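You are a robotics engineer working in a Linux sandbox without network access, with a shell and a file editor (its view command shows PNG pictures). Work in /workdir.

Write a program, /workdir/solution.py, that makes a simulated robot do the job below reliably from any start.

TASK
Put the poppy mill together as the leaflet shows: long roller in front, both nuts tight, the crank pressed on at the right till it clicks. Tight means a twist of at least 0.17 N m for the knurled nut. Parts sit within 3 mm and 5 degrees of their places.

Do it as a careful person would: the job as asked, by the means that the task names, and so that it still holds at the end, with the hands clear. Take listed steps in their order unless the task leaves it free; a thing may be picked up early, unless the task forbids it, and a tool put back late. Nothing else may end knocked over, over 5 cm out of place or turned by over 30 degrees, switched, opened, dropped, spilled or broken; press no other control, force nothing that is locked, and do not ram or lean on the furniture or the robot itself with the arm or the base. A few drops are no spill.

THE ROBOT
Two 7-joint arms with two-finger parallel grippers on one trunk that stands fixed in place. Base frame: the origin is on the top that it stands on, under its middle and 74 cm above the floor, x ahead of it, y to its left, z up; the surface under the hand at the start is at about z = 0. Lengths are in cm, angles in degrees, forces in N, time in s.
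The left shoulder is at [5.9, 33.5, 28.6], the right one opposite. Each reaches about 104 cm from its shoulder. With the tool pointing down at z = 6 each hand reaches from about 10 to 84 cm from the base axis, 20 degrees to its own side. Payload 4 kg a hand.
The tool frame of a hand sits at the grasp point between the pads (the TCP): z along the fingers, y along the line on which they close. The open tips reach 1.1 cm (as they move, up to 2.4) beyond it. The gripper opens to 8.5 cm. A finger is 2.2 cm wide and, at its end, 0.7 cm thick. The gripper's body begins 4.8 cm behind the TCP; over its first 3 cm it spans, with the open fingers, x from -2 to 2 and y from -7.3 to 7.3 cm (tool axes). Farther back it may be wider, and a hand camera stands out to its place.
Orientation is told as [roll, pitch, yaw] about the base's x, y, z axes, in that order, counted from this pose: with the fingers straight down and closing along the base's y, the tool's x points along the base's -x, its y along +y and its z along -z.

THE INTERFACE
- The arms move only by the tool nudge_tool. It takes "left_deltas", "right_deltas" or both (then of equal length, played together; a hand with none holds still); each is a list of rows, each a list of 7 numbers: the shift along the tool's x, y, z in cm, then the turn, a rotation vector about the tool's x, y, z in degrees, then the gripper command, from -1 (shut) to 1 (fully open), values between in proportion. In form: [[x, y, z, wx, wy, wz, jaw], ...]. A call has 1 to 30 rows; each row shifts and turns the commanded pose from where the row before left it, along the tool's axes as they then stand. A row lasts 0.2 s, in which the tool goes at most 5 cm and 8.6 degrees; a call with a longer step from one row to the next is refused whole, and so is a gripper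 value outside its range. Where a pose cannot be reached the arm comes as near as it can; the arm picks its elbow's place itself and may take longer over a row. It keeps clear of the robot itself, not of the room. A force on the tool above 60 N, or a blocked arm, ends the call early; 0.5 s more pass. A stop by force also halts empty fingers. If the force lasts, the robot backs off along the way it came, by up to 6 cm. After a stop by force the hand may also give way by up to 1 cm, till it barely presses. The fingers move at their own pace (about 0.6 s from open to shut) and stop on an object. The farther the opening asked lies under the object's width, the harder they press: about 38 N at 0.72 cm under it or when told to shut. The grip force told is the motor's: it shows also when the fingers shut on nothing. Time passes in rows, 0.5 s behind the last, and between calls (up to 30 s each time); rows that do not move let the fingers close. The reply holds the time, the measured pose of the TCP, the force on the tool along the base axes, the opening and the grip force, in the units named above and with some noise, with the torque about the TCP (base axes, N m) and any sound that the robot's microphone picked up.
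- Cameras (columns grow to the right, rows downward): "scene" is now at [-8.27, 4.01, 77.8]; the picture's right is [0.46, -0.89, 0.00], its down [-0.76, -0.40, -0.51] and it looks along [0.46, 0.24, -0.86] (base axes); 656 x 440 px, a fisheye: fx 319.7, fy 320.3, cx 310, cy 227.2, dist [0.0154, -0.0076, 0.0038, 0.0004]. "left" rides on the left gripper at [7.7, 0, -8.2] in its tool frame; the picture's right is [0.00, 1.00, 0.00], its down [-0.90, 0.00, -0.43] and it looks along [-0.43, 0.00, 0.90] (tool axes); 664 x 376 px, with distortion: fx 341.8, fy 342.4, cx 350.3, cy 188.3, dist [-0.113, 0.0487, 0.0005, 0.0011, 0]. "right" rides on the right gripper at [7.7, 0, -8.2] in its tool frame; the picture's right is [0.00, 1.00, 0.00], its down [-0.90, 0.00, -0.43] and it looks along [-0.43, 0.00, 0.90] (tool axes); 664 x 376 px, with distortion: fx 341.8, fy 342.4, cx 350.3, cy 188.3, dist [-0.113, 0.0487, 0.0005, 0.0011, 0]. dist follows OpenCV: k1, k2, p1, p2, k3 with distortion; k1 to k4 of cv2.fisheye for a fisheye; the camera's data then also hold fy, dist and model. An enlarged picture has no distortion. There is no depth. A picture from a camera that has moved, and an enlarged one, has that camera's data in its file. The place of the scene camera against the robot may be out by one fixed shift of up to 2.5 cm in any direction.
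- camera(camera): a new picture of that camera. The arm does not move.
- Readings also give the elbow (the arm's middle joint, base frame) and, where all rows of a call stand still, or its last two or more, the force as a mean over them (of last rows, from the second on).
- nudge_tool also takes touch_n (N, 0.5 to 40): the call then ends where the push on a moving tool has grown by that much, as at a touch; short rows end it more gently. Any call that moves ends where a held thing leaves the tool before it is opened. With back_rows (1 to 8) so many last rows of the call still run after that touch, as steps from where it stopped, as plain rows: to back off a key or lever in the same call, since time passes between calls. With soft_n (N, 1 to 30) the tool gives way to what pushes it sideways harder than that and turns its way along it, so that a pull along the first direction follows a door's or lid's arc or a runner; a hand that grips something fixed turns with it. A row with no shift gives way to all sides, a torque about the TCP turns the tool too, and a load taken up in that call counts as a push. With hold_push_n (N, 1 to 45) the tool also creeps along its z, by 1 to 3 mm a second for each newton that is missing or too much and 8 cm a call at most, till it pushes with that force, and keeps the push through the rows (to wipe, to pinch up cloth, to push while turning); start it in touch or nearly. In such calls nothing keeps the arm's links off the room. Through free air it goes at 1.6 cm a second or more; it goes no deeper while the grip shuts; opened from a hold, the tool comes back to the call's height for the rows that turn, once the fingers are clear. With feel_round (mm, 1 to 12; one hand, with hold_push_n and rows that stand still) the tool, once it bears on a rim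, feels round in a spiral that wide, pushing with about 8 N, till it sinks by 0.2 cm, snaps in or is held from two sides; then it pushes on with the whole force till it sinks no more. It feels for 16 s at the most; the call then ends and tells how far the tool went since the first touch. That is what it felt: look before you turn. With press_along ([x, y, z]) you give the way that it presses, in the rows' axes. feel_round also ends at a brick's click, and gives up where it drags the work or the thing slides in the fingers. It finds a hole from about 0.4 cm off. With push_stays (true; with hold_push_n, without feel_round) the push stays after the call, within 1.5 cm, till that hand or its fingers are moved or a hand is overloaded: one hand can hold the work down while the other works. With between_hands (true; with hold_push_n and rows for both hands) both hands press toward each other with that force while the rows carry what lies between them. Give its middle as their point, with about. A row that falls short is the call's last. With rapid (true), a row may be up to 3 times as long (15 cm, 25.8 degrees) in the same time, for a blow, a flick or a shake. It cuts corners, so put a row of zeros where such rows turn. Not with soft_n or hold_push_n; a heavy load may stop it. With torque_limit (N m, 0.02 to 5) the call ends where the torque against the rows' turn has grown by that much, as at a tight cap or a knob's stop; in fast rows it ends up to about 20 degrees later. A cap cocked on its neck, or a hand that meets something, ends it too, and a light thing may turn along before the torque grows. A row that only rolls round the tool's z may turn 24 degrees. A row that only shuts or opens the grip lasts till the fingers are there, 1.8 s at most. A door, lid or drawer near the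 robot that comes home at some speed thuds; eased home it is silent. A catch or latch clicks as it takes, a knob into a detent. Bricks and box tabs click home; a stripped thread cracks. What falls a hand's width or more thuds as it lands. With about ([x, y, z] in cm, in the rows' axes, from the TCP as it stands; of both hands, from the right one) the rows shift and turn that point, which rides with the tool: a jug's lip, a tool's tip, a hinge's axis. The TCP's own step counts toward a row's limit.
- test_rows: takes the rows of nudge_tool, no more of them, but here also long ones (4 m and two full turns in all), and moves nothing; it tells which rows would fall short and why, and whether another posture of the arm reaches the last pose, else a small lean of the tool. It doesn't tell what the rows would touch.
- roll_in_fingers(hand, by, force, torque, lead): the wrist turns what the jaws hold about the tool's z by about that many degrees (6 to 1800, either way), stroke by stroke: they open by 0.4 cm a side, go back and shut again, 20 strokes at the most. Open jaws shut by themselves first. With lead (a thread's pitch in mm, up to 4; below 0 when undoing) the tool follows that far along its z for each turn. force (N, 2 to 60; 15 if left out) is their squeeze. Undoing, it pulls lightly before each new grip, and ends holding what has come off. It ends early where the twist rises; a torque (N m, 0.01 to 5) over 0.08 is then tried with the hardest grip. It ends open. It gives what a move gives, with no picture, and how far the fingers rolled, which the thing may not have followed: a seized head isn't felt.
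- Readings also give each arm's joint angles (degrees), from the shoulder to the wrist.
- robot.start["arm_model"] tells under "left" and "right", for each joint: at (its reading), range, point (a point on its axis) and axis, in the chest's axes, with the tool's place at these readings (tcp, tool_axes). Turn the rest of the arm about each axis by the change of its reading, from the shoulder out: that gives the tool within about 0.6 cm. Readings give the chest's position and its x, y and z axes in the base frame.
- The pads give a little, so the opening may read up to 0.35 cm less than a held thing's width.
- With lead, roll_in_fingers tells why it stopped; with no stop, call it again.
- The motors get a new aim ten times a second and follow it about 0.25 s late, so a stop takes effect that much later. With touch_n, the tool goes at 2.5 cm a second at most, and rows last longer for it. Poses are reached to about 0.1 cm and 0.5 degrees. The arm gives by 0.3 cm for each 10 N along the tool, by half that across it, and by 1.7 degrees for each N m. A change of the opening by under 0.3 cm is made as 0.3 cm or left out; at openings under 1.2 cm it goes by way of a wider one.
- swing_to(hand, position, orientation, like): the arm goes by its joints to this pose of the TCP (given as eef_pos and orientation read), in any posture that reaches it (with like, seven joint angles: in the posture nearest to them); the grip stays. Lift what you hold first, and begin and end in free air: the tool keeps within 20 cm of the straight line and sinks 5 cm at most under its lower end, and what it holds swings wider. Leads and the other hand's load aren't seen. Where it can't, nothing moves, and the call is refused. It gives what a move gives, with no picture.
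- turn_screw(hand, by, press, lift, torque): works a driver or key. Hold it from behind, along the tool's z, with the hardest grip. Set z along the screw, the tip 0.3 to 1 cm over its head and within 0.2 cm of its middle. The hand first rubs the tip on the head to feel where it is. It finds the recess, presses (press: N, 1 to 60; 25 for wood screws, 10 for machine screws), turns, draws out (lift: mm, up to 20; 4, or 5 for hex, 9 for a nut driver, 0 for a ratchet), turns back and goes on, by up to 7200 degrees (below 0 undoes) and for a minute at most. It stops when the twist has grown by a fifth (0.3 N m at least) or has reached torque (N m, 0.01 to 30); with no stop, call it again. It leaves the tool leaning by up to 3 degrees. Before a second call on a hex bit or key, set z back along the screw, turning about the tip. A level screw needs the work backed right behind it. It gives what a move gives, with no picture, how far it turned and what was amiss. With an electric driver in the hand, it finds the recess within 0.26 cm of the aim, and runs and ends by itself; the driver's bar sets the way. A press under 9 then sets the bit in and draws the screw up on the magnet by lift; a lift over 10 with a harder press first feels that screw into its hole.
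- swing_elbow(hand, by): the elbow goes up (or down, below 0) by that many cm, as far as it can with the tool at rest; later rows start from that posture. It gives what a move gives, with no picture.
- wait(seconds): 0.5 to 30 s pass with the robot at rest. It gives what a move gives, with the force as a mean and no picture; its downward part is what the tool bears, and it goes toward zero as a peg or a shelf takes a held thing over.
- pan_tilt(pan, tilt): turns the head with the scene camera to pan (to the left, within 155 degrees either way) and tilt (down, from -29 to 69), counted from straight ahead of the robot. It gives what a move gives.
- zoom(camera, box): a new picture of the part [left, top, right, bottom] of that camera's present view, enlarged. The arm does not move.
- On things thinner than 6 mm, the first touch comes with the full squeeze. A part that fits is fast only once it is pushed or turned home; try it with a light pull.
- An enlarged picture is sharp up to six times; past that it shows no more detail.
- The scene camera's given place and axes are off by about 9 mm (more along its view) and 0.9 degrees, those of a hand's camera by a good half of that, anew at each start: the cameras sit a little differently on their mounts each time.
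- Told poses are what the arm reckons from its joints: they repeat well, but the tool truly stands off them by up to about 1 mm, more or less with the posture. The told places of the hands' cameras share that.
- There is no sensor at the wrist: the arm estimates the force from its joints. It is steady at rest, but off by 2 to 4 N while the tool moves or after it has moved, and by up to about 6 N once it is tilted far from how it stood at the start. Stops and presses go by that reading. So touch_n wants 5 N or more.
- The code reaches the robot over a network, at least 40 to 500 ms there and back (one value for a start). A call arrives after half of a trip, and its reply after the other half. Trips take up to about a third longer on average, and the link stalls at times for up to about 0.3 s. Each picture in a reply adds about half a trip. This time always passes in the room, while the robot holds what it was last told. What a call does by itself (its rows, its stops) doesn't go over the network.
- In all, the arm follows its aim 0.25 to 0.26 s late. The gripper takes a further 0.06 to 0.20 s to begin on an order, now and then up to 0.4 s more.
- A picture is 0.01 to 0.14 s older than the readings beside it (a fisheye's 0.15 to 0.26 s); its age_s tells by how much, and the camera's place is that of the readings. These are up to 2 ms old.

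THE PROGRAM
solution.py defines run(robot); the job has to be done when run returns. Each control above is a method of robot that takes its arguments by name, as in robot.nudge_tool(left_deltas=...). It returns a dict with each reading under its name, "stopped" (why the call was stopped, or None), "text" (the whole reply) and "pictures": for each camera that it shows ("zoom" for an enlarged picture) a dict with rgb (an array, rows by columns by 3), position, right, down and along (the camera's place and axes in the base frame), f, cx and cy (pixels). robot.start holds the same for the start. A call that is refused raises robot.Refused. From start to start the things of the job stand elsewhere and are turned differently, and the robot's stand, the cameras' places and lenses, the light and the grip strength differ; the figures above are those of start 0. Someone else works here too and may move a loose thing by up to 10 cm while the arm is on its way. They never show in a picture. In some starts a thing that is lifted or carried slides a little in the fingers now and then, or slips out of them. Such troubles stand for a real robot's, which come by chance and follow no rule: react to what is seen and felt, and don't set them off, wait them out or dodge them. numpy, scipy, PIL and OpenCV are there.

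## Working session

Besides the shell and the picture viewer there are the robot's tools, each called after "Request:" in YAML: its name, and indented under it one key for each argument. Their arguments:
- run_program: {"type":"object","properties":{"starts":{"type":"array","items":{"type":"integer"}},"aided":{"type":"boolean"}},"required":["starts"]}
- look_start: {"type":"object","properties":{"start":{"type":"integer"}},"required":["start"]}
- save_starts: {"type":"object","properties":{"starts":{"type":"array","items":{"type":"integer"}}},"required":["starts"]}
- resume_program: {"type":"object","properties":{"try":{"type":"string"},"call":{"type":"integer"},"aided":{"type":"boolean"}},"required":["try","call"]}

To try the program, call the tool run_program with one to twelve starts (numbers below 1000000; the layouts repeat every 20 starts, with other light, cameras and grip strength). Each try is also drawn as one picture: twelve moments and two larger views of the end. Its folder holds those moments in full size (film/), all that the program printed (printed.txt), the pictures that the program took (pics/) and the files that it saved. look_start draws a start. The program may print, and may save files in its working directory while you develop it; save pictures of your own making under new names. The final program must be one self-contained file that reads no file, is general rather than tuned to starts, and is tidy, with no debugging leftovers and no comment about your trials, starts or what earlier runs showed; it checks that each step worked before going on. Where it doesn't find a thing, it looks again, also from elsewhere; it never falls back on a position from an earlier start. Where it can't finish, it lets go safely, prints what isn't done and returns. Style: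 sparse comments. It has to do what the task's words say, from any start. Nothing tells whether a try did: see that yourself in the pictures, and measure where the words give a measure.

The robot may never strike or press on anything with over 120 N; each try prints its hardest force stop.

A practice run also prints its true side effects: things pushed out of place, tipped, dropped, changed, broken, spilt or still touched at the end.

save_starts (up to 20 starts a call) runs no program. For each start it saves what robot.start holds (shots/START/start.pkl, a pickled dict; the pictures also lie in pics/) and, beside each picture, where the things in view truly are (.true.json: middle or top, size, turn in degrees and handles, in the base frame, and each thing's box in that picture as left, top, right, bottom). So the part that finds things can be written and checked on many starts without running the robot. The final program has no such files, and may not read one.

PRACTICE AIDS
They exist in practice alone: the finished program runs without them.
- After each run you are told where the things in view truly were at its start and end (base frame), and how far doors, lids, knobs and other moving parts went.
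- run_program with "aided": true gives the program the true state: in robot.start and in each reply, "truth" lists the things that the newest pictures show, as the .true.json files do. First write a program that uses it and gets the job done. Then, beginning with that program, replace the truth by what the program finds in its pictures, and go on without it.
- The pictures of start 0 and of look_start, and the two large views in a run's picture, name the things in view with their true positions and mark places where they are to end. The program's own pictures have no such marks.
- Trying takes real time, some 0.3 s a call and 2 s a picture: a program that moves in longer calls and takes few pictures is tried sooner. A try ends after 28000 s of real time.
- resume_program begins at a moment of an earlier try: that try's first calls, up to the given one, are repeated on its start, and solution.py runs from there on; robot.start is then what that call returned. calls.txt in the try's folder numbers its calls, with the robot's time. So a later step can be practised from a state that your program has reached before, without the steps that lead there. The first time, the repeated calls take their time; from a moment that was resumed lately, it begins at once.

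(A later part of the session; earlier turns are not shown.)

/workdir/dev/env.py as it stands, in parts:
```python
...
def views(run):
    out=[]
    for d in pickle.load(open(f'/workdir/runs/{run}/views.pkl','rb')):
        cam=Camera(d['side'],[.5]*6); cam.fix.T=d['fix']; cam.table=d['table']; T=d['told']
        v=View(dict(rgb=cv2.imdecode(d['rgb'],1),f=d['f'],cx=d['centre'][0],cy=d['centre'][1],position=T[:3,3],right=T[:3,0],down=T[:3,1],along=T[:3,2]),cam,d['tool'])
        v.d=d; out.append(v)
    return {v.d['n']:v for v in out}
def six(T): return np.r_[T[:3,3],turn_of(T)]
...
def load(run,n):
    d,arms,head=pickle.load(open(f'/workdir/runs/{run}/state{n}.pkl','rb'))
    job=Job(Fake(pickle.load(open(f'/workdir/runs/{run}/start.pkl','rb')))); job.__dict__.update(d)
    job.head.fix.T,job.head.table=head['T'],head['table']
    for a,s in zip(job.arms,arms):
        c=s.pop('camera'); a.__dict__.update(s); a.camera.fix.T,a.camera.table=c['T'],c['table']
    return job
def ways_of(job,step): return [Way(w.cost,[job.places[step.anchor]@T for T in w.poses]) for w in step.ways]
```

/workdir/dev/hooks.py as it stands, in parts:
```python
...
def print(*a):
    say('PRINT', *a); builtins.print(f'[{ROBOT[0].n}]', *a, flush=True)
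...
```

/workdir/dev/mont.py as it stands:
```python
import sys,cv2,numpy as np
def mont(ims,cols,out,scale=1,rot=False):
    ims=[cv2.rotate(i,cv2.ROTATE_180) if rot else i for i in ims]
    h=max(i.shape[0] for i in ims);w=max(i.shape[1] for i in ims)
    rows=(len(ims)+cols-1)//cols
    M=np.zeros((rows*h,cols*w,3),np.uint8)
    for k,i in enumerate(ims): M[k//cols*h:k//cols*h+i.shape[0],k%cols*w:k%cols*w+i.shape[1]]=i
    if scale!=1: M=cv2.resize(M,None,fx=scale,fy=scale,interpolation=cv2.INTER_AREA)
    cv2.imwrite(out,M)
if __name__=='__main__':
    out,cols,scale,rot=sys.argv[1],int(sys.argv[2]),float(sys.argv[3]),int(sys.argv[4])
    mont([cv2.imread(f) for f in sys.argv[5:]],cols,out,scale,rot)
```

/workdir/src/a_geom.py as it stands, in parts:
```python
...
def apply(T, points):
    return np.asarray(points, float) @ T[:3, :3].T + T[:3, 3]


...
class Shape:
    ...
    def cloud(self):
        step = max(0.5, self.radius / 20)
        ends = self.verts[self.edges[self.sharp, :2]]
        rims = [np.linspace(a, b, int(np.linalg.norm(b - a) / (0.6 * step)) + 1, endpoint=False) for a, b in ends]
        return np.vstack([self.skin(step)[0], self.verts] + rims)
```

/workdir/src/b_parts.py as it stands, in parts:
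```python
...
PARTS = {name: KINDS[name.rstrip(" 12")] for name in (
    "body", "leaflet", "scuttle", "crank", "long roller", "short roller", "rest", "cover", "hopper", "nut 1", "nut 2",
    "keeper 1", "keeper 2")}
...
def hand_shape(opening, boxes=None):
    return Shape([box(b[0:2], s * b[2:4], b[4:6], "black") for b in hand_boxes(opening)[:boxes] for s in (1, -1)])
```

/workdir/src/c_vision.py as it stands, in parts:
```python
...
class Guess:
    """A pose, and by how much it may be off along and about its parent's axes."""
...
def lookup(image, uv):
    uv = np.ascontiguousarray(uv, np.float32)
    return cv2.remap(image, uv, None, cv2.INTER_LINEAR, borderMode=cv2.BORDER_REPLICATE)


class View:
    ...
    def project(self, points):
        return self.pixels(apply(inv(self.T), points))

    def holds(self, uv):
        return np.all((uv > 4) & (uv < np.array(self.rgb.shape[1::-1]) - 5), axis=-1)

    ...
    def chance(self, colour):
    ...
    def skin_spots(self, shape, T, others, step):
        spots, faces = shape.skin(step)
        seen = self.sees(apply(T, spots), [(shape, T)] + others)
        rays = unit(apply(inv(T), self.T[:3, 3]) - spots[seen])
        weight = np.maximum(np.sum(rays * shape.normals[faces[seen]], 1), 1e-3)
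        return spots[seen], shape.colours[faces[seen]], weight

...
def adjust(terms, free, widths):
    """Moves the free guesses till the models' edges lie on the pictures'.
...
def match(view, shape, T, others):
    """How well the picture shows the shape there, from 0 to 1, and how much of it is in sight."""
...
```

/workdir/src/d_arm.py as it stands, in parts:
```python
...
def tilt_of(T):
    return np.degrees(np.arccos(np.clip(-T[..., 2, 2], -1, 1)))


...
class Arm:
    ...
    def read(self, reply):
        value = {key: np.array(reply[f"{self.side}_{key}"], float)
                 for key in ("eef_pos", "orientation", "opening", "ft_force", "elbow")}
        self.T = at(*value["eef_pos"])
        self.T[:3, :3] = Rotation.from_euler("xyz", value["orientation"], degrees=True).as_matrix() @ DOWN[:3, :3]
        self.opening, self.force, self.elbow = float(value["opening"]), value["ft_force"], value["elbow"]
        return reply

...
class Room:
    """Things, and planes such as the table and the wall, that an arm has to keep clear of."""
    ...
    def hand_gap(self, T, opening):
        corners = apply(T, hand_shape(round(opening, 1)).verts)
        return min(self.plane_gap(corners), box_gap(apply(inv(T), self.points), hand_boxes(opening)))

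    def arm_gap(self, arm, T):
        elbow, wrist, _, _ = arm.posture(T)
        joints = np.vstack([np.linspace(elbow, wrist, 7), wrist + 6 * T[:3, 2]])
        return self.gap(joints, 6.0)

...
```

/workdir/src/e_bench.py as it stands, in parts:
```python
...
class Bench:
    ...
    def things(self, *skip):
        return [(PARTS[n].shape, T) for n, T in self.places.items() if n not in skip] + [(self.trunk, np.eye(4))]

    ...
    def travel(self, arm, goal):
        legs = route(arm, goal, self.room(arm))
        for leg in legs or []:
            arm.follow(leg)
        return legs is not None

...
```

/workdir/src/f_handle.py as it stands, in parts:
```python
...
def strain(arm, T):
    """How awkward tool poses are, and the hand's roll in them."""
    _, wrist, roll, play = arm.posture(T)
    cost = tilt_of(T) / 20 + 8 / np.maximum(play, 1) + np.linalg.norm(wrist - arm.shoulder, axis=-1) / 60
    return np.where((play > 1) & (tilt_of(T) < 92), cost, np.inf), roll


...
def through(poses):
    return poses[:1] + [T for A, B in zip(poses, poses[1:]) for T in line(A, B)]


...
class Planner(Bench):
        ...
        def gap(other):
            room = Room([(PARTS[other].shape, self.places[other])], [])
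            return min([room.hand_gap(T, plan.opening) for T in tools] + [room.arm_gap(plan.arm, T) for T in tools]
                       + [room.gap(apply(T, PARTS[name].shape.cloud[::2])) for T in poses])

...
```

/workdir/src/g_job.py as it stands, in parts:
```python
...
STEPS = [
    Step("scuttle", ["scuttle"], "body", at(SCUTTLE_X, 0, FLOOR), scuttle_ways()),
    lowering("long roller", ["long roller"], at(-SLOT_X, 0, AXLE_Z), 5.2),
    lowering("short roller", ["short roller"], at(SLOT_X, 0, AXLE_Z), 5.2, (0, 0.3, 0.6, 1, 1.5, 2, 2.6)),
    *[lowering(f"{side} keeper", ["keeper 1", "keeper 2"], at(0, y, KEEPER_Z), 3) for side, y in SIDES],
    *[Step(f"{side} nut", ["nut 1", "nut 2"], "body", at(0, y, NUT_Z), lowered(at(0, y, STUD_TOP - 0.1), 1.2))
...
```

```bash
cd /workdir; echo START3; awk -F'[][ ]' '$2>=232' runs/020_start3/say.txt | cut -c1-230 | head -24; grep -A12 -- "--- 251 " runs/020_start3/log.txt | cut -c1-400; echo START5; awk -F'[][ ]' '$2>=44 && $2<=126' runs/020_start5/say.txt | cut -c1-210 | grep -v "travel.*True"
```

```text
START3
[233 692s]   feel short 0.05 err [ 0.1  -0.07 -0.05 -0.11 -0.1  -0.  ] F [0.5 1.1 1.4]
[234 694s]   jaws 0.0 2.19 F [0.6 1.3 1.3]
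[240 706s]   travel right True [ 37.64 -18.49   9.94] err [-0.07  0.07  0.03  0.31  0.12 -0.14] elbow off 14 [-8, 67, 27] 0.2s
[241 706s]   match sight crank [0.61 0.8 ]
[241 706s]   sight hold [-0.03  0.01  0.03] [-0.32  0.06 -0.61]
[241 706s]   match <lambda> body [0.89 0.36]
[241 706s]   anchor [ 0.18 -0.1  -0.03  0.01  0.01  0.06]
[244 714s]   feel short 0.51 err [-0.13  0.   -0.49 -0.08  0.11 -0.17] F [-1.7 -0.1  5.3]
[249 729s]    > nudge_tool  snap
[249 729s] PRESS True {'hold_push_n': 30, 'press_along': [0.2718156984305174, -0.002747211325708133, 0.9623454052036939]} [ -1.52  -6.41   9.35  80.87  45.97 -47.14]
[250 731s]   jaws 4.16 4.16 F [-1.5 -0.5  5.4]
[251 732s] PRINT crank: the right arm was held up: out of reach
[251 732s] choose crank NONE {} 0.2s
[251 732s] choose crank NONE {} 0.2s
[251 732s] PRINT ASIDE crank
[251 732s] choose crank NONE {} 0.2s
[251 732s] choose crank NONE {} 0.2s
[251 732s] choose crank NONE {} 0.2s
[251 732s] choose crank NONE {} 0.2s
[251 732s] choose crank NONE {} 0.2s
[251 732s] choose crank NONE {} 0.1s
[251 732s] choose crank NONE {} 0.2s
[251 732s] choose crank NONE {} 0.1s
[251 732s] choose crank NONE {} 0.1s
--- 251 nudge_tool {}
clock: 732.2
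left_eef_pos: [38.36, 53.12, 40.99]
left_orientation: [-0.2, -0.2, 160.3]
left_ft_force: [-0.7, 0.5, 1.1]
left_moment: [-0.06, -0.07, -0.13]
left_opening: 3.59
left_finger_force: 0.0
left_joint angles: [-28.9, 9.1, 3.7, 77.6, -0.3, 93.3, 52.3]
left_elbow: [11.6, 36.69, 70.11]
right_eef_pos: [37.12, -19.15, 11.23]
right_orientation: [65.2, 57.1, -28.7]
right_ft_force: [0.3, 2.2, 5.0]
START5
[49 85s]   looks 2 at [ 14.4  -18.66   2.78]
[49 85s]   match <genexpr> stub [0.68 1.  ]
[49 85s]   match <genexpr> stub [0.77 0.9 ]
[49 85s]   match <genexpr> stub [0.19 1.  ]
[49 85s]   match <genexpr> stub [0.37 1.  ]
[49 85s]   match <genexpr> stub [0.15 1.  ]
[49 85s]   match <genexpr> stub [0.37 1.  ]
[49 85s]   match <genexpr> stub [0.26 1.  ]
[49 85s]   match <genexpr> stub [0.37 0.9 ]
[49 85s] ==== STEP scuttle
[49 85s] choose scuttle right w 0.45 open 2.6500000000000004 pick [14.95 21.76  6.47] tilt 0 roll 234 play 43 put [28.61 -5.    7.61] tilt 0 roll 141 play 23 0.1s
[55 99s]   match inspect scuttle [0.75 1.  ]
[55 99s]   inspect scuttle [ 17.57  16.61  -0.02   0.56  -0.08 -63.02] moved [0.03 0.55]
[58 104s]   feel short 0.03 err [-0.01 -0.03 -0.03  0.09 -0.29  0.08] F [-0.8 -0.5  0.2]
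[59 106s]   jaws 0.0 0.0 F [-0.6 -0.5  0.3]
[60 107s]   jaws 2.6500000000000004 2.68 F [-0.6 -0.5  0.2]
[60 107s] PRINT scuttle: the fingers didn't close on the scuttle
[61 109s] choose scuttle right w 0.45 open 2.6500000000000004 pick [14.91 21.71  6.46] tilt 1 roll 234 play 42 put [28.61 -5.    7.61] tilt 0 roll 141 play 23 0.1s
[64 110s]   match inspect scuttle [0. 1.]
[64 110s] PRINT scuttle: the scuttle isn't where it was
[64 110s] FIND AGAIN
[74 118s]   find scene scuttle 0.87 [ 24.87  22.45   0.01  -0.    -0.   -60.39]
[74 118s]   find scene nut 0.51 [73.27 65.53  0.   -0.    0.    0.26]
[82 137s]   looks 2 at [24.33 23.41  2.46]
[82 137s]   cand scuttle False [399.27   0.8    0.95] [ 24.86  22.46  -0.04   0.    -0.   -60.01] 1.8s
[82 137s]   cand scuttle False [347.9    0.74   0.95] [ 24.86  22.46  -0.04  -0.    -0.   120.23] 1.8s
[94 165s]   looks 2 at [73.27 65.53  0.78]
[94 165s]   cand nut 2 False [85.07  0.46  1.  ] [60.29 68.91 -0.04  0.   -0.    9.44] 0.7s
[94 165s]   cand nut 2 False [83.56  0.44  1.  ] [74.76 54.18  0.03  0.    0.   -2.4 ] 0.7s
[94 165s]   cand nut 2 False [37.95  0.37  1.  ] [65.94 73.16 -0.01  0.   -0.    1.11] 0.7s
[105 182s]   looks 2 at [60.29 68.91  0.74]
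[105 182s]   cand nut 2 False [80.29  0.44  1.  ] [67.97 69.84 -0.02  0.   -0.    2.82] 0.5s
[105 182s]   cand nut 2 False [7.74 0.31 1.  ] [58.56 73.58 -0.03  0.    0.    6.11] 0.5s
[105 182s]   cand nut 2 False [0.93 0.3  0.54] [76.64 71.52 -0.01  0.    0.    1.13] 0.5s
[113 198s]   looks 2 at [32.36 21.02  1.66]
[113 198s]   cand nut 2 False [206.61   0.75   0.8 ] [32.33 20.99 -0.01  0.   -0.   -1.63] 0.6s
[113 198s]   cand nut 2 False [-29.89   0.25   1.  ] [ 33.15  21.69   0.     0.    -0.   -11.89] 0.6s
[113 198s] choose scuttle right w 0.45 open 2.6500000000000004 pick [21.98 27.46  6.42] tilt 0 roll 225 play 37 put [28.61 -5.    7.61] tilt 0 roll 141 play 23 0.1s
[116 201s]   match inspect scuttle [0.77 1.  ]
[116 201s]   inspect scuttle [ 24.87  22.46  -0.01   0.49  -0.19 -60.13] moved [0.03 0.51]
[119 205s]   feel short -0.04 err [ 0.03  0.06  0.04  0.02 -0.29 -0.03] F [-0.8  1.2  0.6]
[120 206s]   jaws 0.0 0.49 F [-0.8  1.   0.8]
[121 208s]   travel right False [13.99 -4.98  8.41] err [32.41  7.85 -1.06 -0.31  0.54 60.01] elbow off 3 [72, 54, -9] 0.7s
[121 208s] PRINT scuttle: the right arm finds no clear way
[121 208s] choose scuttle NONE {} 0.0s
[121 208s] choose scuttle NONE {} 0.0s
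[121 208s] choose scuttle right w 0.49 open 0.49 pick [21.89 27.42  9.47] tilt 1 roll 226 play 37 put [17.67 22.04  6.46] tilt 0 roll 228 play 44 0.1s
[124 210s]   match sight scuttle [0.82 0.77]
[124 210s]   sight hold [ 0.04 -0.05  0.02] [ 0.02 -0.03  0.13]
[126 213s]   feel short 0.13 err [-0.05 -0.04 -0.13 -0.08  0.37  0.23] F [-1.   1.5  1.3]
```

```bash
cd /workdir; grep -A22 -- "--- 251 " runs/020_start3/log.txt | tail -11| cut -c1-400; echo START6; head -20 runs/020_start6/say.txt | cut -c1-150 | grep find;  awk -F'[][ ]' '$2>=40 && $2<=130' runs/020_start6/say.txt | cut -c1-170 | grep -v "match" | head -60; grep -c "travel.*False" runs/020_start6/say.txt;  awk -F'[][ ]' '$2>=560 && $2<=634' runs/020_start6/say.txt | cut -c1-210 | grep -v "travel.*True"
```

```text
right_orientation: [65.2, 57.1, -28.7]
right_ft_force: [0.3, 2.2, 5.0]
right_moment: [-0.68, -0.14, -0.09]
right_opening: 4.13
right_finger_force: 0.0
right_joint angles: [-9.4, 64.3, 27.9, 129.5, -73.5, 98.0, -132.6]
right_elbow: [43.4, -39.8, 46.6]
right joints allow a turn about the tool's z of: [40.0, -360.0]
chest position: [-0.02, -0.02, 28.57]
chest axes: [[1.0, 0.0, 0.0], [0.0, 1.0, 0.0], [0.0, 0.0, 1.0]]
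head pan, tilt: [0.0, 61.9]
START6
[13 9s]   find scene body 0.86 [ 40.04 -11.43   1.3    0.    -0.    -1.28]
[13 9s]   find scene leaflet 0.74 [ 68.42 -40.87   1.54   0.     0.    -1.15]
[13 9s]   find scene scuttle 0.88 [  21.92  -11.51    1.29    0.      0.   -152.46]
[13 9s]   find scene crank 0.79 [ 45.45 -48.17   1.81  37.   103.49 105.31]
[13 9s]   find scene long roller 0.68 [ 31.51 -33.95   3.15  -0.    -0.    21.87]
[13 9s]   find scene short roller 0.71 [ 24.75 -36.72   3.01  -0.    -0.    21.2 ]
[13 9s]   find scene rest 0.79 [ 27.72 -34.95   1.17  -0.    -0.    22.19]
[13 9s]   find scene cover 0.92 [ 47.01 -28.6    0.91  -0.     0.   156.76]
[13 9s]   find scene hopper 0.84 [54.89 11.4   1.04 -0.   -0.   73.23]
[13 9s]   find scene nut 0.8 [43.97 10.58  0.61 -0.   -0.   -1.42]
[13 9s]   find scene nut 0.8 [40.68 19.16  0.49 -0.   -0.   -0.06]
[13 9s]   find scene keeper 0.9 [22.73  2.08  1.29 -0.   -0.   14.96]
[13 9s]   find scene keeper 0.37 [14.06 32.55 -0.03 -0.   -0.   58.4 ]
[18 45s]   find left body 0.82 [ 40.16 -10.13  -0.79   0.18  -0.05  -0.15]
[40 83s]   travel right True [ 40.76 -13.72  25.24] err [ 0.13 -0.01 -0.03  0.1  -0.1   0.2 ] elbow off 10 [164, -23, 122] 0.0s
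[113 83s]   travel right False [21.08 25.57 16.24] err [ 36.19  13.9  -22.8    5.3   19.52  29.67] elbow off 10 [] 4.2s
8
[571 83s]   travel right False [16.65 23.   16.24] err [ 36.2  -13.81 -22.8    0.06  19.97  -0.02] elbow off 10 [] 3.3s
[571 83s]   looks 0 at [14.06 32.55  1.57]
[574 319s]   find right keeper 0.48 [ 49.46 -14.07   0.     0.     0.    82.14]
[580 327s]   looks 2 at [ 49.46 -14.07   1.6 ]
[580 327s]   cand keeper 2 False [115.87   0.5    1.  ] [48.31 -6.22  0.    0.    0.   84.88] 1.7s
[580 327s]   cand keeper 2 False [23.48  0.34  0.96] [ 49.2  -17.19   0.01  -0.    -0.    21.02] 1.7s
[580 327s]   cand keeper 2 False [16.77  0.33  1.  ] [49.75 -8.87 -0.01  0.    0.   74.96] 1.7s
[586 336s]   looks 2 at [48.31 -6.22  1.61]
[586 336s]   cand keeper 2 False [141.91   0.55   1.  ] [48.3  -6.18 -0.01 -0.    0.   84.45] 1.5s
[586 336s]   cand keeper 2 False [21.77  0.34  1.  ] [49.5  -6.95  0.01  0.    0.   56.43] 1.5s
[592 347s]   looks 2 at [ 27.89 -33.7    2.78]
[592 347s]   match <genexpr> stub [0.79 1.  ]
[592 347s]   match <genexpr> stub [0.62 1.  ]
[592 347s]   match <genexpr> stub [0.23 1.  ]
[592 347s]   match <genexpr> stub [0.18 0.9 ]
[592 347s]   match <genexpr> stub [0.2 1. ]
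[592 347s]   match <genexpr> stub [0.3 1. ]
[592 347s]   match <genexpr> stub [0.19 1.  ]
[592 347s]   match <genexpr> stub [0.27 0.91]
[592 347s] ==== STEP scuttle
[592 347s] choose scuttle NONE {} 2.0s
[592 347s] choose scuttle NONE {} 1.7s
[592 347s] PRINT ASIDE scuttle
[592 347s] choose scuttle left w 7.7 open 8.5 pick [ 21.7  -10.47   3.81] tilt 0 roll 81 play 28 put [46.  34.9  3.8] tilt 0 roll 93 play 20 0.1s
[595 358s]   elbow right [  2.98 -57.71  62.59] [  9.99 -38.3   70.19] [ 10.68 -37.68  70.16]
[598 364s]   match inspect scuttle [0.59 1.  ]
[598 364s] PRINT scuttle: the scuttle isn't where it was
[598 364s] FIND AGAIN
[608 371s]   find scene scuttle 0.89 [  21.69  -10.48    0.      0.      0.   -151.17]
[614 387s]   looks 2 at [22.66 -9.94  2.45]
[614 387s]   cand scuttle False [370.87   0.74   1.  ] [  21.63  -10.46   -0.03    0.     -0.   -151.37] 1.6s
[614 387s]   cand scuttle False [309.99   0.68   1.  ] [ 21.63 -10.46  -0.04  -0.    -0.    28.68] 1.6s
[614 387s]   cand scuttle False [-16.25   0.28   1.  ] [  23.74  -11.17   -0.02   -0.      0.   -172.27] 1.6s
[614 387s] choose scuttle NONE {} 1.7s
[614 387s] choose scuttle NONE {} 1.4s
[614 387s] PRINT ASIDE scuttle
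[614 387s] choose scuttle left w 7.7 open 8.5 pick [ 21.63 -10.46   3.77] tilt 0 roll 81 play 28 put [46.  34.9  3.8] tilt 0 roll 93 play 20 0.1s
[617 397s]   match inspect scuttle [0.6 1. ]
[617 397s]   inspect scuttle [  21.65  -10.4     0.05   -0.06    0.82 -151.36] moved [0.11 0.6 ]
[620 402s]   feel short 0.05 err [-0.11  0.04 -0.06 -0.09  0.39 -0.27] F [-0.1 -0.8  1.7]
[621 404s]   jaws 0.0 7.68 F [-0.5 -0.9  0.8]
[627 415s]   match sight scuttle [0.67 0.89]
[627 415s]   sight hold [ 0.13 -0.03  0.17] [ 0.46 -0.42  0.18]
[629 419s]   feel short 0.22 err [ 0.06  0.04 -0.22 -0.04 -0.02  0.18] F [-1.3 -1.2  2.5]
[630 421s]   jaws 8.5 8.52 F [-1.4 -1.1  1.9]
[632 423s]   match inspect scuttle [0.64 1.  ]
[632 423s]   inspect scuttle [ 45.95  34.9   -0.     0.08   0.34 -90.28] moved [0.11 0.37]
[632 423s] choose scuttle NONE {} 2.3s
[632 423s] choose scuttle NONE {} 2.0s
[632 423s] PRINT ASIDE scuttle
[632 423s] choose scuttle left w 0.45 open 2.6500000000000004 pick [46.   40.64  6.49] tilt 0 roll 190 play 26 put [46.   40.67  6.46] tilt 0 roll 191 play 26 0.1s
```

```bash
cd /workdir; for n in 243 244 245 248 249 250 251; do grep -A24 -- "--- $n " runs/020_start3/log.txt | awk 'NR>1 && /^---/{exit} {print}' | grep -v -e ^left -e ^chest -e ^head -e elbow -e finger_force| cut -c1-300 | tr '\n' ';'; echo; done; grep "travel" runs/020_start6/say.txt | head -9 | cut -c1-170; python3 -c "
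import pickle
s=pickle.load(open('runs/020_start6/start.pkl','rb'))
for k,v in s['arm_model']['right'].items(): print(k,v)"
```

```text
--- 243 nudge_tool {};clock: 707.5;right_eef_pos: [37.81, -18.6, 10.02];right_orientation: [64.8, 57.5, -28.8];right_ft_force: [-1.2, -0.3, 4.6];right_moment: [-0.63, -0.16, -0.04];right_opening: 2.19;right_joint angles: [-7.8, 66.3, 27.7, 128.0, -75.5, 98.7, -133.2];right joints allow a turn about the tool's z of: [40.0, -360.0];
--- 244 nudge_tool {'touch_n': 8};clock: 714.1;right_eef_pos: [37.82, -15.98, 9.95];right_orientation: [65.4, 57.2, -28.4];right_ft_force: [-1.7, -0.1, 5.3];right_moment: [-0.54, -0.26, -0.28];right_opening: 2.19;right_joint angles: [-5.0, 66.3, 25.5, 130.0, -79.4, 97.5, -132.2];right joints allow a turn about the tool's z of: [40.0, -310.0];stopped in row 30 (right hand): the force on the tool changed by as much as was asked; the commanded pose now lies on the row's line, as far along as the tool got;
--- 245 nudge_tool {'hold_push_n': 14, 'press_along': [0.25806891690540734, 0.0021120393328420083, 0.9661242018587083]};clock: 717.0;right_eef_pos: [37.85, -15.83, 9.94];right_orientation: [65.2, 57.1, -28.6];right_ft_force: [-5.8, -14.2, 9.9];right_mean force: [-5.77, -13.53, 9.49];right_moment: [-0.51, -0.28, -0.34];right_opening: 2.19;right_joint angles: [-4.9, 66.2, 25.3, 130.2, -79.7, 97.4, -132.1];right joints allow a turn about the tool's z of: [40.0, -310.0];
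--- 248 nudge_tool {'hold_push_n': 26, 'press_along': [0.26706334398645165, -0.004244305742581744, 0.9636696301988239]};clock: 726.0;right_eef_pos: [37.94, -15.07, 9.79];right_orientation: [64.5, 56.9, -29.8];right_ft_force: [-4.8, -22.5, 8.5];right_mean force: [-6.17, -23.37, 8.66];right_moment: [-0.81, -0.1, -0.17];right_opening: 2.16;right_joint angles: [-4.0, 66.1, 24.6, 131.1, -81.5, 96.7, -131.8];right joints allow a turn about the tool's z of: [40.0, -310.0];
--- 249 nudge_tool {'hold_push_n': 30, 'press_along': [0.2718156984305174, -0.002747211325708133, 0.9623454052036939]};clock: 729.0;right_eef_pos: [37.93, -14.72, 9.78];right_orientation: [64.5, 56.9, -29.8];right_ft_force: [-6.5, -30.3, 8.3];right_mean force: [-6.25, -28.95, 8.55];right_moment: [-0.65, -0.15, 0.0];right_opening: 2.16;right_joint angles: [-3.6, 66.1, 24.4, 131.4, -82.1, 96.5, -131.8];right joints allow a turn about the tool's z of: [40.0, -310.0];heard: snap;
--- 250 nudge_tool {};clock: 730.6;right_eef_pos: [37.91, -14.73, 9.78];right_orientation: [64.3, 56.9, -29.8];right_ft_force: [-1.5, -0.5, 5.4];right_mean force: [-1.4, -0.46, 5.46];right_moment: [-0.6, -0.18, -0.17];right_opening: 4.16;right_joint angles: [-3.7, 66.0, 24.3, 131.4, -82.0, 96.4, -131.9];right joints allow a turn about the tool's z of: [40.0, -310.0];
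--- 251 nudge_tool {};clock: 732.2;right_eef_pos: [37.12, -19.15, 11.23];right_orientation: [65.2, 57.1, -28.7];right_ft_force: [0.3, 2.2, 5.0];right_moment: [-0.68, -0.14, -0.09];right_opening: 4.13;right_joint angles: [-9.4, 64.3, 27.9, 129.5, -73.5, 98.0, -132.6];right joints allow a turn about the tool's z of: [40.0, -360.0];
[15 42s]   travel right True [ 32.87 -59.89  41.05] err [-0.01 -0.09 -0.03  0.1   0.2   0.4 ] elbow off 3 [98, -10, 138] 0.1s
[17 45s]   travel left True [ 36.16 -11.43  26.63] err [ 0.13 -0.02  0.1  -0.3   0.4   0.  ] elbow off 5 [44, 35, -21] 0.0s
[20 50s]   travel left True [ 38.1  -14.79  26.63] err [ 0.05  0.07 -0.02  0.   -0.2   0.1 ] elbow off 2 [52, 39, -8] 0.0s
[23 54s]   travel left True [ 43.4  -13.36  26.63] err [ 0.03  0.05  0.09  0.   -0.   -0.2 ] elbow off 2 [56, 42, 12] 0.0s
[26 58s]   travel left True [42.77 -8.68 26.63] err [ 0.02  0.08  0.   -0.2   0.1   0.  ] elbow off 6 [62, 37, 28] 0.0s
[29 64s]   travel left True [41.71 45.98 41.05] err [ 0.    0.06 -0.18  0.1   0.1   0.09] elbow off 6 [22, 12, 55] 0.1s
[31 69s]   travel right True [36.01 -9.03 25.24] err [ 0.16 -0.12  0.24  0.5  -0.1  -0.2 ] elbow off 13 [167, -25, 112] 0.1s
[34 74s]   travel right True [38.72 -6.29 25.24] err [-0.03  0.09 -0.03 -0.    0.1   0.1 ] elbow off 14 [174, -29, 116] 0.0s
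[37 78s]   travel right True [43.46 -8.98 25.24] err [ 0.11 -0.04 -0.01  0.3   0.1   0.2 ] elbow off 13 [172, -31, 119] 0.0s
at [109.95, -28.0, 64.83, 91.5, 25.58, 100.14, 136.83]
range [[-175.0, 175.0], [-126.0, 126.0], [-175.0, 175.0], [2.0, 145.0], [-175.0, 175.0], [-117.0, 117.0], [-175.0, 175.0]]
point [[6.0, -33.0, -12.83], [6.51, -32.82, 0.0], [10.47, -41.88, 18.58], [13.41, -50.78, 37.43], [27.96, -36.36, 41.37], [35.55, -29.22, 43.24], [35.55, -29.21, 26.5]]
axis [[0.0, 0.0, 1.0], [-0.94, -0.3411, 0.0], [-0.1601, 0.4412, -0.883], [-0.6724, 0.6062, 0.4248], [-0.7183, -0.673, -0.1764], [-0.6837, 0.7297, -0.0001], [-0.0004, -0.0002, 1.0]]
slides [False, False, False, False, False, False, False]
tcp [35.55, -29.2, 12.29]
tool_axes [[-1.0, 0.0006, -0.0003], [0.0006, 1.0, 0.0002], [0.0004, 0.0002, -1.0]]
```

```bash
cd /workdir; ls runs/020_start6 | grep -e '^o5' -e '^o61' | tr '\n' ' '; cat > /tmp/d1.py <<'EOF'
exec(open('/workdir/dev/env.py').read())
V=views('020_start6')
print(list(V)[:20])
ims=[]
for n in (583,586,598):
    v=V[n]; ims.append(np.ascontiguousarray(v.rgb[::-1,::-1,::-1])); print(n,v.rgb.shape,np.exp(v.table)-12)
cv2.imwrite('/tmp/a.png',np.hstack([cv2.resize(i,(664,376)) for i in ims]))
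EOF
python3 /tmp/d1.py
```

```text
o574_find_keeper.jpg o580_seek0.jpg o586_seek0.jpg o592_stub.jpg o598_scuttle.jpg o614_seek0.jpg o617_scuttle.jpg [13, 18, 21, 24, 27, 32, 35, 38, 41, 574, 577, 580, 583, 586, 589, 592, 598, 608, 611, 614]
583 (377, 664, 3) [ 96. 133. 123.]
586 (377, 664, 3) [ 83. 115. 104.]
598 (377, 664, 3) [ 97. 134. 123.]
```

View /tmp/a.png

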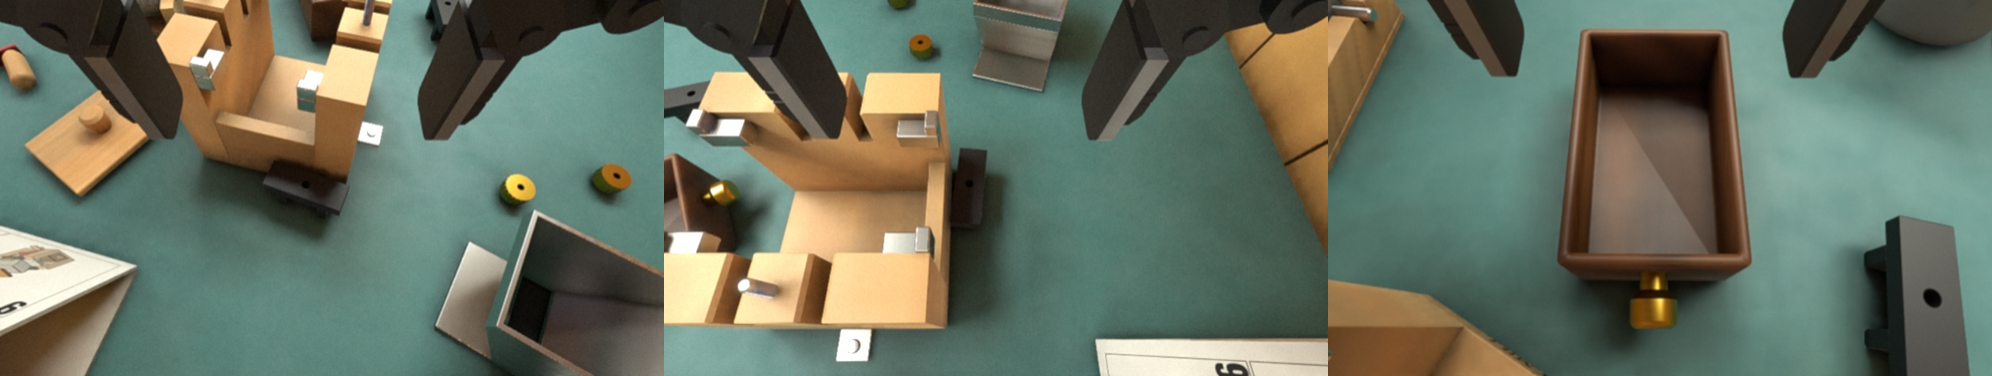

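```bash
cd /workdir; export OMP_NUM_THREADS=1 OPENBLAS_NUM_THREADS=1; cat > dev/c1.py <<'EOF'
exec(open('/workdir/dev/env.py').read())
# colour samples of known parts in hand views
out=collections.defaultdict(list); per=[]
for run in sys.argv[1:]:
    V=views(run)
    for n,v in V.items():
        if v.tool is None or n<44: continue
        P=v.d['places']; hand=[(hand_shape(round(v.d['opening'],1),6),v.tool)]
        if v.d['held']: hand.append((PARTS[v.d['held']].shape,v.tool@v.d['hold']))
        v.chance('table')
        for name,T in P.items():
            if name in('leaflet',): continue
            sh=PARTS[name].shape
            if not v.holds(v.project(apply(T,sh.middle))): continue
            oth=[(PARTS[m].shape,Q) for m,Q in P.items() if m!=name]+hand
            g=Guess(T,(.3,.3,.05,.3,.3,3)); adjust([(v,sh,g,False,oth)],[g],(.2,.1))
            m=match(v,sh,g.T,oth)
            if m.share<.4 or m.spots<60: continue
            S,c,w=v.skin_spots(sh,g.T,oth,sh.radius/12); uv=v.project(apply(g.T,S))[None]
            tint=sum(np.sum((w*lookup(v.chance(k),uv)[0])[c==k]) for k in set(c))/w.sum()
            e=m.score/max(tint,1e-3)
            if e<.55: continue
            t=np.array([lookup(x,uv)[0] for x in v.maps['tint']]).T
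            for k in set(c): out[name.rstrip(' 12'),k].append(np.c_[t[c==k],w[c==k]/w.sum()])
            per.append((run,n,name.rstrip(' 12'),e,tint))
        v.maps={}
pickle.dump((dict(out),per),open(f'/tmp/col_{sys.argv[1]}.pkl','wb'))
EOF
python3 dev/c1.py 020_start1 020_start2 020_start3 019_start1 019_start4 & python3 dev/c1.py 020_start4 020_start5 020_start6 019_start3 019_start5; wait
cat > dev/c2.py <<'EOF'
import pickle,glob,numpy as np,collections
np.set_printoptions(precision=2,suppress=True,linewidth=200)
out=collections.defaultdict(list); per=[]
for f in glob.glob('/tmp/col_*.pkl'):
    o,p=pickle.load(open(f,'rb')); per+=p
    for k,v in o.items(): out[k]+=v
for k,v in sorted(out.items()):
    a=np.vstack(v); w=a[:,3]/a[:,3].sum(); s=a[np.random.choice(len(a),20000,p=w)]
    print(k,len(v),*[np.percentile(s[:,i],[3,10,50,90,97]) for i in range(3)])
for n in sorted({p[2] for p in per}):
    a=np.array([p[3:] for p in per if p[2]==n]); print(n,len(a),'edges',np.percentile(a[:,0],[2,10,50]),'tint',np.percentile(a[:,1],[2,10,50]))
EOF
python3 dev/c2.py
```

```text
('body', np.str_('steel')) 100 [-0.68 -0.51 -0.11  0.72  0.88] [0.14 0.26 0.38 0.51 0.6 ] [-0.37 -0.24 -0.06  0.    0.06]
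('body', np.str_('wood')) 100 [-1.11 -0.74  0.01  0.45  0.65] [0.41 0.46 0.53 0.63 0.71] [-0.51 -0.41 -0.32 -0.23 -0.18]
('cover', np.str_('wood')) 57 [-0.44 -0.04  0.37  0.47  0.51] [0.45 0.46 0.5  0.6  0.67] [-0.45 -0.37 -0.27 -0.23 -0.21]
('crank', np.str_('red')) 23 [-1.31 -1.08 -0.59 -0.05  0.11] [0.52 0.68 1.04 1.25 1.31] [-0.15 -0.11 -0.05 -0.01  0.01]
('crank', np.str_('wood')) 23 [-0.91 -0.76 -0.25  0.26  0.37] [0.37 0.43 0.53 0.61 0.64] [-0.41 -0.36 -0.33 -0.24 -0.18]
('hopper', np.str_('steel')) 27 [-1.09 -0.82 -0.44  0.07  0.31] [-0.03  0.04  0.34  0.53  0.58] [-0.38 -0.28 -0.08 -0.01  0.03]
('keeper', np.str_('black')) 160 [-1.51 -1.28 -0.57 -0.08  0.01] [0.07 0.14 0.31 0.43 0.51] [-0.21 -0.1   0.01  0.04  0.05]
('long roller', np.str_('steel')) 63 [-1.16 -1.07 -0.15  0.43  0.67] [0.16 0.3  0.43 0.66 0.7 ] [-0.56 -0.51 -0.12 -0.01  0.01]
('long roller', np.str_('stone')) 66 [-0.94 -0.63  0.12  0.36  0.46] [0.29 0.31 0.34 0.42 0.5 ] [-0.21 -0.1  -0.03 -0.01  0.  ]
('nut', np.str_('brass')) 121 [-1.31 -1.01 -0.45  0.26  0.56] [0.12 0.16 0.53 0.73 0.81] [-1.16 -1.   -0.79 -0.4  -0.24]
('rest', np.str_('wood')) 41 [-1.15 -0.8  -0.02  0.41  0.56] [0.36 0.45 0.52 0.61 0.66] [-0.43 -0.38 -0.29 -0.19 -0.07]
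('scuttle', np.str_('brass')) 87 [-1.42 -1.02 -0.52  0.48  0.53] [0.23 0.29 0.53 0.73 0.84] [-1.46 -1.21 -0.72 -0.23 -0.07]
('scuttle', np.str_('walnut')) 110 [-1.97 -1.82 -1.04 -0.23 -0.1 ] [0.35 0.41 0.63 0.77 0.81] [-0.45 -0.4  -0.22 -0.06 -0.03]
('short roller', np.str_('steel')) 37 [-0.55 -0.34  0.02  0.46  0.73] [0.19 0.3  0.39 0.51 0.57] [-0.32 -0.22 -0.07 -0.01  0.02]
('short roller', np.str_('stone')) 49 [-0.85 -0.57  0.11  0.38  0.48] [0.29 0.3  0.34 0.44 0.49] [-0.19 -0.11 -0.03 -0.01  0.01]
body 100 edges [0.81 0.84 0.89] tint [0.85 0.86 0.94]
cover 57 edges [0.66 0.68 0.76] tint [0.97 0.97 0.98]
crank 23 edges [0.64 0.75 0.83] tint [0.68 0.79 0.87]
hopper 27 edges [0.72 0.79 0.83] tint [0.61 0.73 0.93]
keeper 160 edges [0.6  0.7  0.86] tint [0.68 0.79 0.9 ]
long roller 66 edges [0.66 0.68 0.76] tint [0.84 0.85 0.92]
nut 121 edges [0.56 0.58 0.8 ] tint [0.77 0.82 0.9 ]
rest 41 edges [0.76 0.78 0.86] tint [0.65 0.73 0.96]
scuttle 110 edges [0.6  0.61 0.72] tint [0.76 0.82 0.91]
short roller 49 edges [0.55 0.74 0.84] tint [0.91 0.94 0.98]
```

```bash
cd /workdir; export OMP_NUM_THREADS=1 OPENBLAS_NUM_THREADS=1; cat dev/r2.py; ls runs/020_start6/state* | tail -2; ls runs/020_start1/state3* | head -2;  ls runs/020_start2/state2* | head -2; ls runs/020_start4/state*; cat > /tmp/d2.py <<'EOF'
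exec(open('/workdir/dev/env.py').read())
job=load('020_start6',824)
for n,T in job.places.items(): print(n,six(T))
print(job.walls)
step=STEPS[0]; name='scuttle'; kind=PARTS[name]
ways=ways_of(job,step)
clutter=Room(job.things(name,'body'),job.walls)
for w in ways: print(round(w.cost,2),round(min(clutter.gap(apply(T,kind.shape.cloud[::2])) for T in through(w.poses)),2))
for o in job.places:
    if o not in(name,'body'): print(o,[round(min(Room([(PARTS[o].shape,job.places[o])],[]).gap(apply(T,kind.shape.cloud[::2])) for T in through(w.poses)),2) for w in ways])
room=job.room(None,name)
for w in ways[-2:]:
  for arm in job.arms:
    for g,(G,wd,c) in enumerate(kind.grips):
        tools=[T@G for T in w.poses]; s=strain(arm,np.array(tools))[0].max()
        if np.isfinite(s): print(arm.side,g,round(float(tilt_of(tools[0]))),round(s,1),'arm',round(min(room.arm_gap(arm,T) for T in tools),1),'hand',np.array([room.hand_gap(T,wd) for T in tools]))
EOF
python3 /tmp/d2.py | awk '!/hand \[.*( 0\.  |-|\[0\.  ).*\]/' | head -70
```

```text
exec(open('/workdir/dev/env.py').read())
import collections
def debug(job,name,ways,up=False):
    C=collections.Counter()
    pc,lc=job.pick_cost,job.place_cost
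    def a(arm,*r):
        o=pc(arm,*r); C['pick',arm.side,r[2],bool(np.isfinite(o[0]))]+=1; return o
    def b(arm,tools,w,room):
        o=lc(arm,tools,w,room); C['put',arm.side,w,bool(np.isfinite(o)), 'arm' if min(room.arm_gap(arm,T) for T in tools)<1 else '']+=1; return o
    job.pick_cost,job.place_cost=a,b
    p=job.choose(name,ways,up); print(p is not None,dict(C))
    del job.pick_cost,job.place_cost
if __name__=='__main__':
    job=load('019_start6',42)
    print(job.walls,{n:T[:2,3] for n,T in job.places.items()})
    debug(job,'scuttle',ways_of(job,STEPS[0]))
    room=job.room(None,'scuttle')
    for g,w,c in PARTS['scuttle'].grips[:48]:
        T=job.places['scuttle']@g
        if tilt_of(T)<20: print(tilt_of(T).round(),T[:3,3],T[:3,0],[ (round(room.hand_gap(T,2),2),round(room.arm_gap(a,T),1),a.posture(T)[3].round()) for a in job.arms])
runs/020_start6/state824.pkl
runs/020_start6/state840.pkl
runs/020_start1/state305.pkl
runs/020_start1/state321.pkl
runs/020_start2/state213.pkl
runs/020_start2/state229.pkl
runs/020_start4/state100.pkl
runs/020_start4/state103.pkl
runs/020_start4/state112.pkl
runs/020_start4/state119.pkl
runs/020_start4/state135.pkl
runs/020_start4/state46.pkl
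runs/020_start4/state50.pkl
runs/020_start4/state76.pkl
body [39.78 -9.98  0.   -0.   -0.    0.01]
leaflet [ 68.85 -38.8    0.02   0.     0.     0.35]
crank [ 45.53 -46.3    1.08  36.07 104.23 106.07]
long roller [ 31.15 -32.34   2.76  -0.     0.    23.54]
short roller [ 24.55 -35.2    2.77  -0.     0.    23.78]
rest [ 27.91 -33.75   0.    -0.     0.    23.47]
cover [ 46.74 -26.88  -0.01   0.     0.   158.01]
hopper [53.77 13.04 -0.01  0.    0.   74.29]
nut 1 [42.68 11.92 -0.   -0.    0.   -1.09]
nut 2 [39.19 20.32 -0.   -0.    0.    1.27]
keeper 1 [22.21  3.13  0.   -0.    0.   16.16]
keeper 2 [48.3  -6.18 -0.01 -0.    0.   84.45]
scuttle [ 45.9   34.9   -0.02   0.59  -0.64 -89.63]
[(np.float32(-1.0), np.float32(-0.0), 0, np.float32(76.0))]
0.1 1.44
0.85 1.44
0.28 1.44
1.02 1.44
0.46 1.44
1.21 1.44
leaflet [3.0, 3.0, 3.0, 3.0, 3.0, 3.0]
crank [3.0, 3.0, 3.0, 3.0, 3.0, 3.0]
long roller [3.0, 3.0, 3.0, 3.0, 3.0, 3.0]
short roller [3.0, 3.0, 3.0, 3.0, 3.0, 3.0]
rest [3.0, 3.0, 3.0, 3.0, 3.0, 3.0]
cover [3.0, 3.0, 3.0, 3.0, 3.0, 3.0]
hopper [3.0, 3.0, 3.0, 3.0, 3.0, 3.0]
nut 1 [3.0, 3.0, 3.0, 3.0, 3.0, 3.0]
nut 2 [3.0, 3.0, 3.0, 3.0, 3.0, 3.0]
keeper 1 [3.0, 3.0, 3.0, 3.0, 3.0, 3.0]
keeper 2 [np.float64(1.44), np.float64(1.44), np.float64(1.44), np.float64(1.44), np.float64(1.44), np.float64(1.44)]
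left 4 30 3.4 arm 3.0 hand [3. 0. 0. 0. 0.]
left 28 30 3.4 arm 3.0 hand [3. 0. 0. 0. 0.]
left 30 0 1.1 arm 3.0 hand [3.   1.44 0.84 0.84 0.84]
left 51 45 3.2 arm 3.0 hand [3. 0. 0. 0. 0.]
left 52 30 2.6 arm 3.0 hand [3. 0. 0. 0. 0.]
left 53 15 1.9 arm 3.0 hand [3. 0. 0. 0. 0.]
left 54 0 1.2 arm 3.0 hand [3. 0. 0. 0. 0.]
left 57 45 4.4 arm 3.0 hand [0. 0. 0. 0. 0.]
left 75 45 3.6 arm 3.0 hand [3. 0. 0. 0. 0.]
left 76 30 2.6 arm 3.0 hand [3. 0. 0. 0. 0.]
left 77 15 1.9 arm 3.0 hand [3. 0. 0. 0. 0.]
left 78 0 1.1 arm 3.0 hand [3. 0. 0. 0. 0.]
left 81 45 4.4 arm 3.0 hand [0. 0. 0. 0. 0.]
left 98 60 4.3 arm 3.0 hand [0. 0. 0. 0. 0.]
left 99 45 3.2 arm 3.0 hand [0. 0. 0. 0. 0.]
left 100 30 2.8 arm 3.0 hand [0. 0. 0. 0. 0.]
left 101 15 1.9 arm 3.0 hand [0. 0. 0. 0. 0.]
left 103 15 5.0 arm 3.0 hand [0. 0. 0. 0. 0.]
left 124 30 2.8 arm 3.0 hand [0. 0. 0. 0. 0.]
left 125 15 1.9 arm 3.0 hand [0. 0. 0. 0. 0.]
left 127 15 2.1 arm 3.0 hand [0. 0. 0. 0. 0.]
left 128 30 4.3 arm 3.0 hand [0. 0. 0. 0. 0.]
left 146 60 3.9 arm -3.4 hand [0. 0. 0. 0. 0.]
left 148 30 2.6 arm 3.0 hand [3. 0. 0. 0. 0.]
left 149 15 1.9 arm 3.0 hand [3. 0. 0. 0. 0.]
left 150 0 1.1 arm 3.0 hand [3. 0. 0. 0. 0.]
left 151 15 2.2 arm 3.0 hand [3. 0. 0. 0. 0.]
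left 153 45 4.1 arm 3.0 hand [0. 0. 0. 0. 0.]
left 172 30 2.6 arm 3.0 hand [3. 0. 0. 0. 0.]
left 173 15 1.9 arm 3.0 hand [3. 0. 0. 0. 0.]
left 174 0 1.1 arm 3.0 hand [3. 0. 0. 0. 0.]
left 176 30 2.8 arm 3.0 hand [0. 0. 0. 0. 0.]
left 177 45 4.1 arm 3.0 hand [0. 0. 0. 0. 0.]
left 194 60 4.0 arm 0.1 hand [3. 0. 0. 0. 0.]
left 195 45 3.3 arm 3.0 hand [3. 0. 0. 0. 0.]
left 196 30 2.6 arm 3.0 hand [3. 0. 0. 0. 0.]
left 197 15 1.9 arm 3.0 hand [3. 0. 0. 0. 0.]
left 198 0 1.2 arm 3.0 hand [3. 0. 0. 0. 0.]
left 199 15 2.1 arm 3.0 hand [3. 0. 0. 0. 0.]
```

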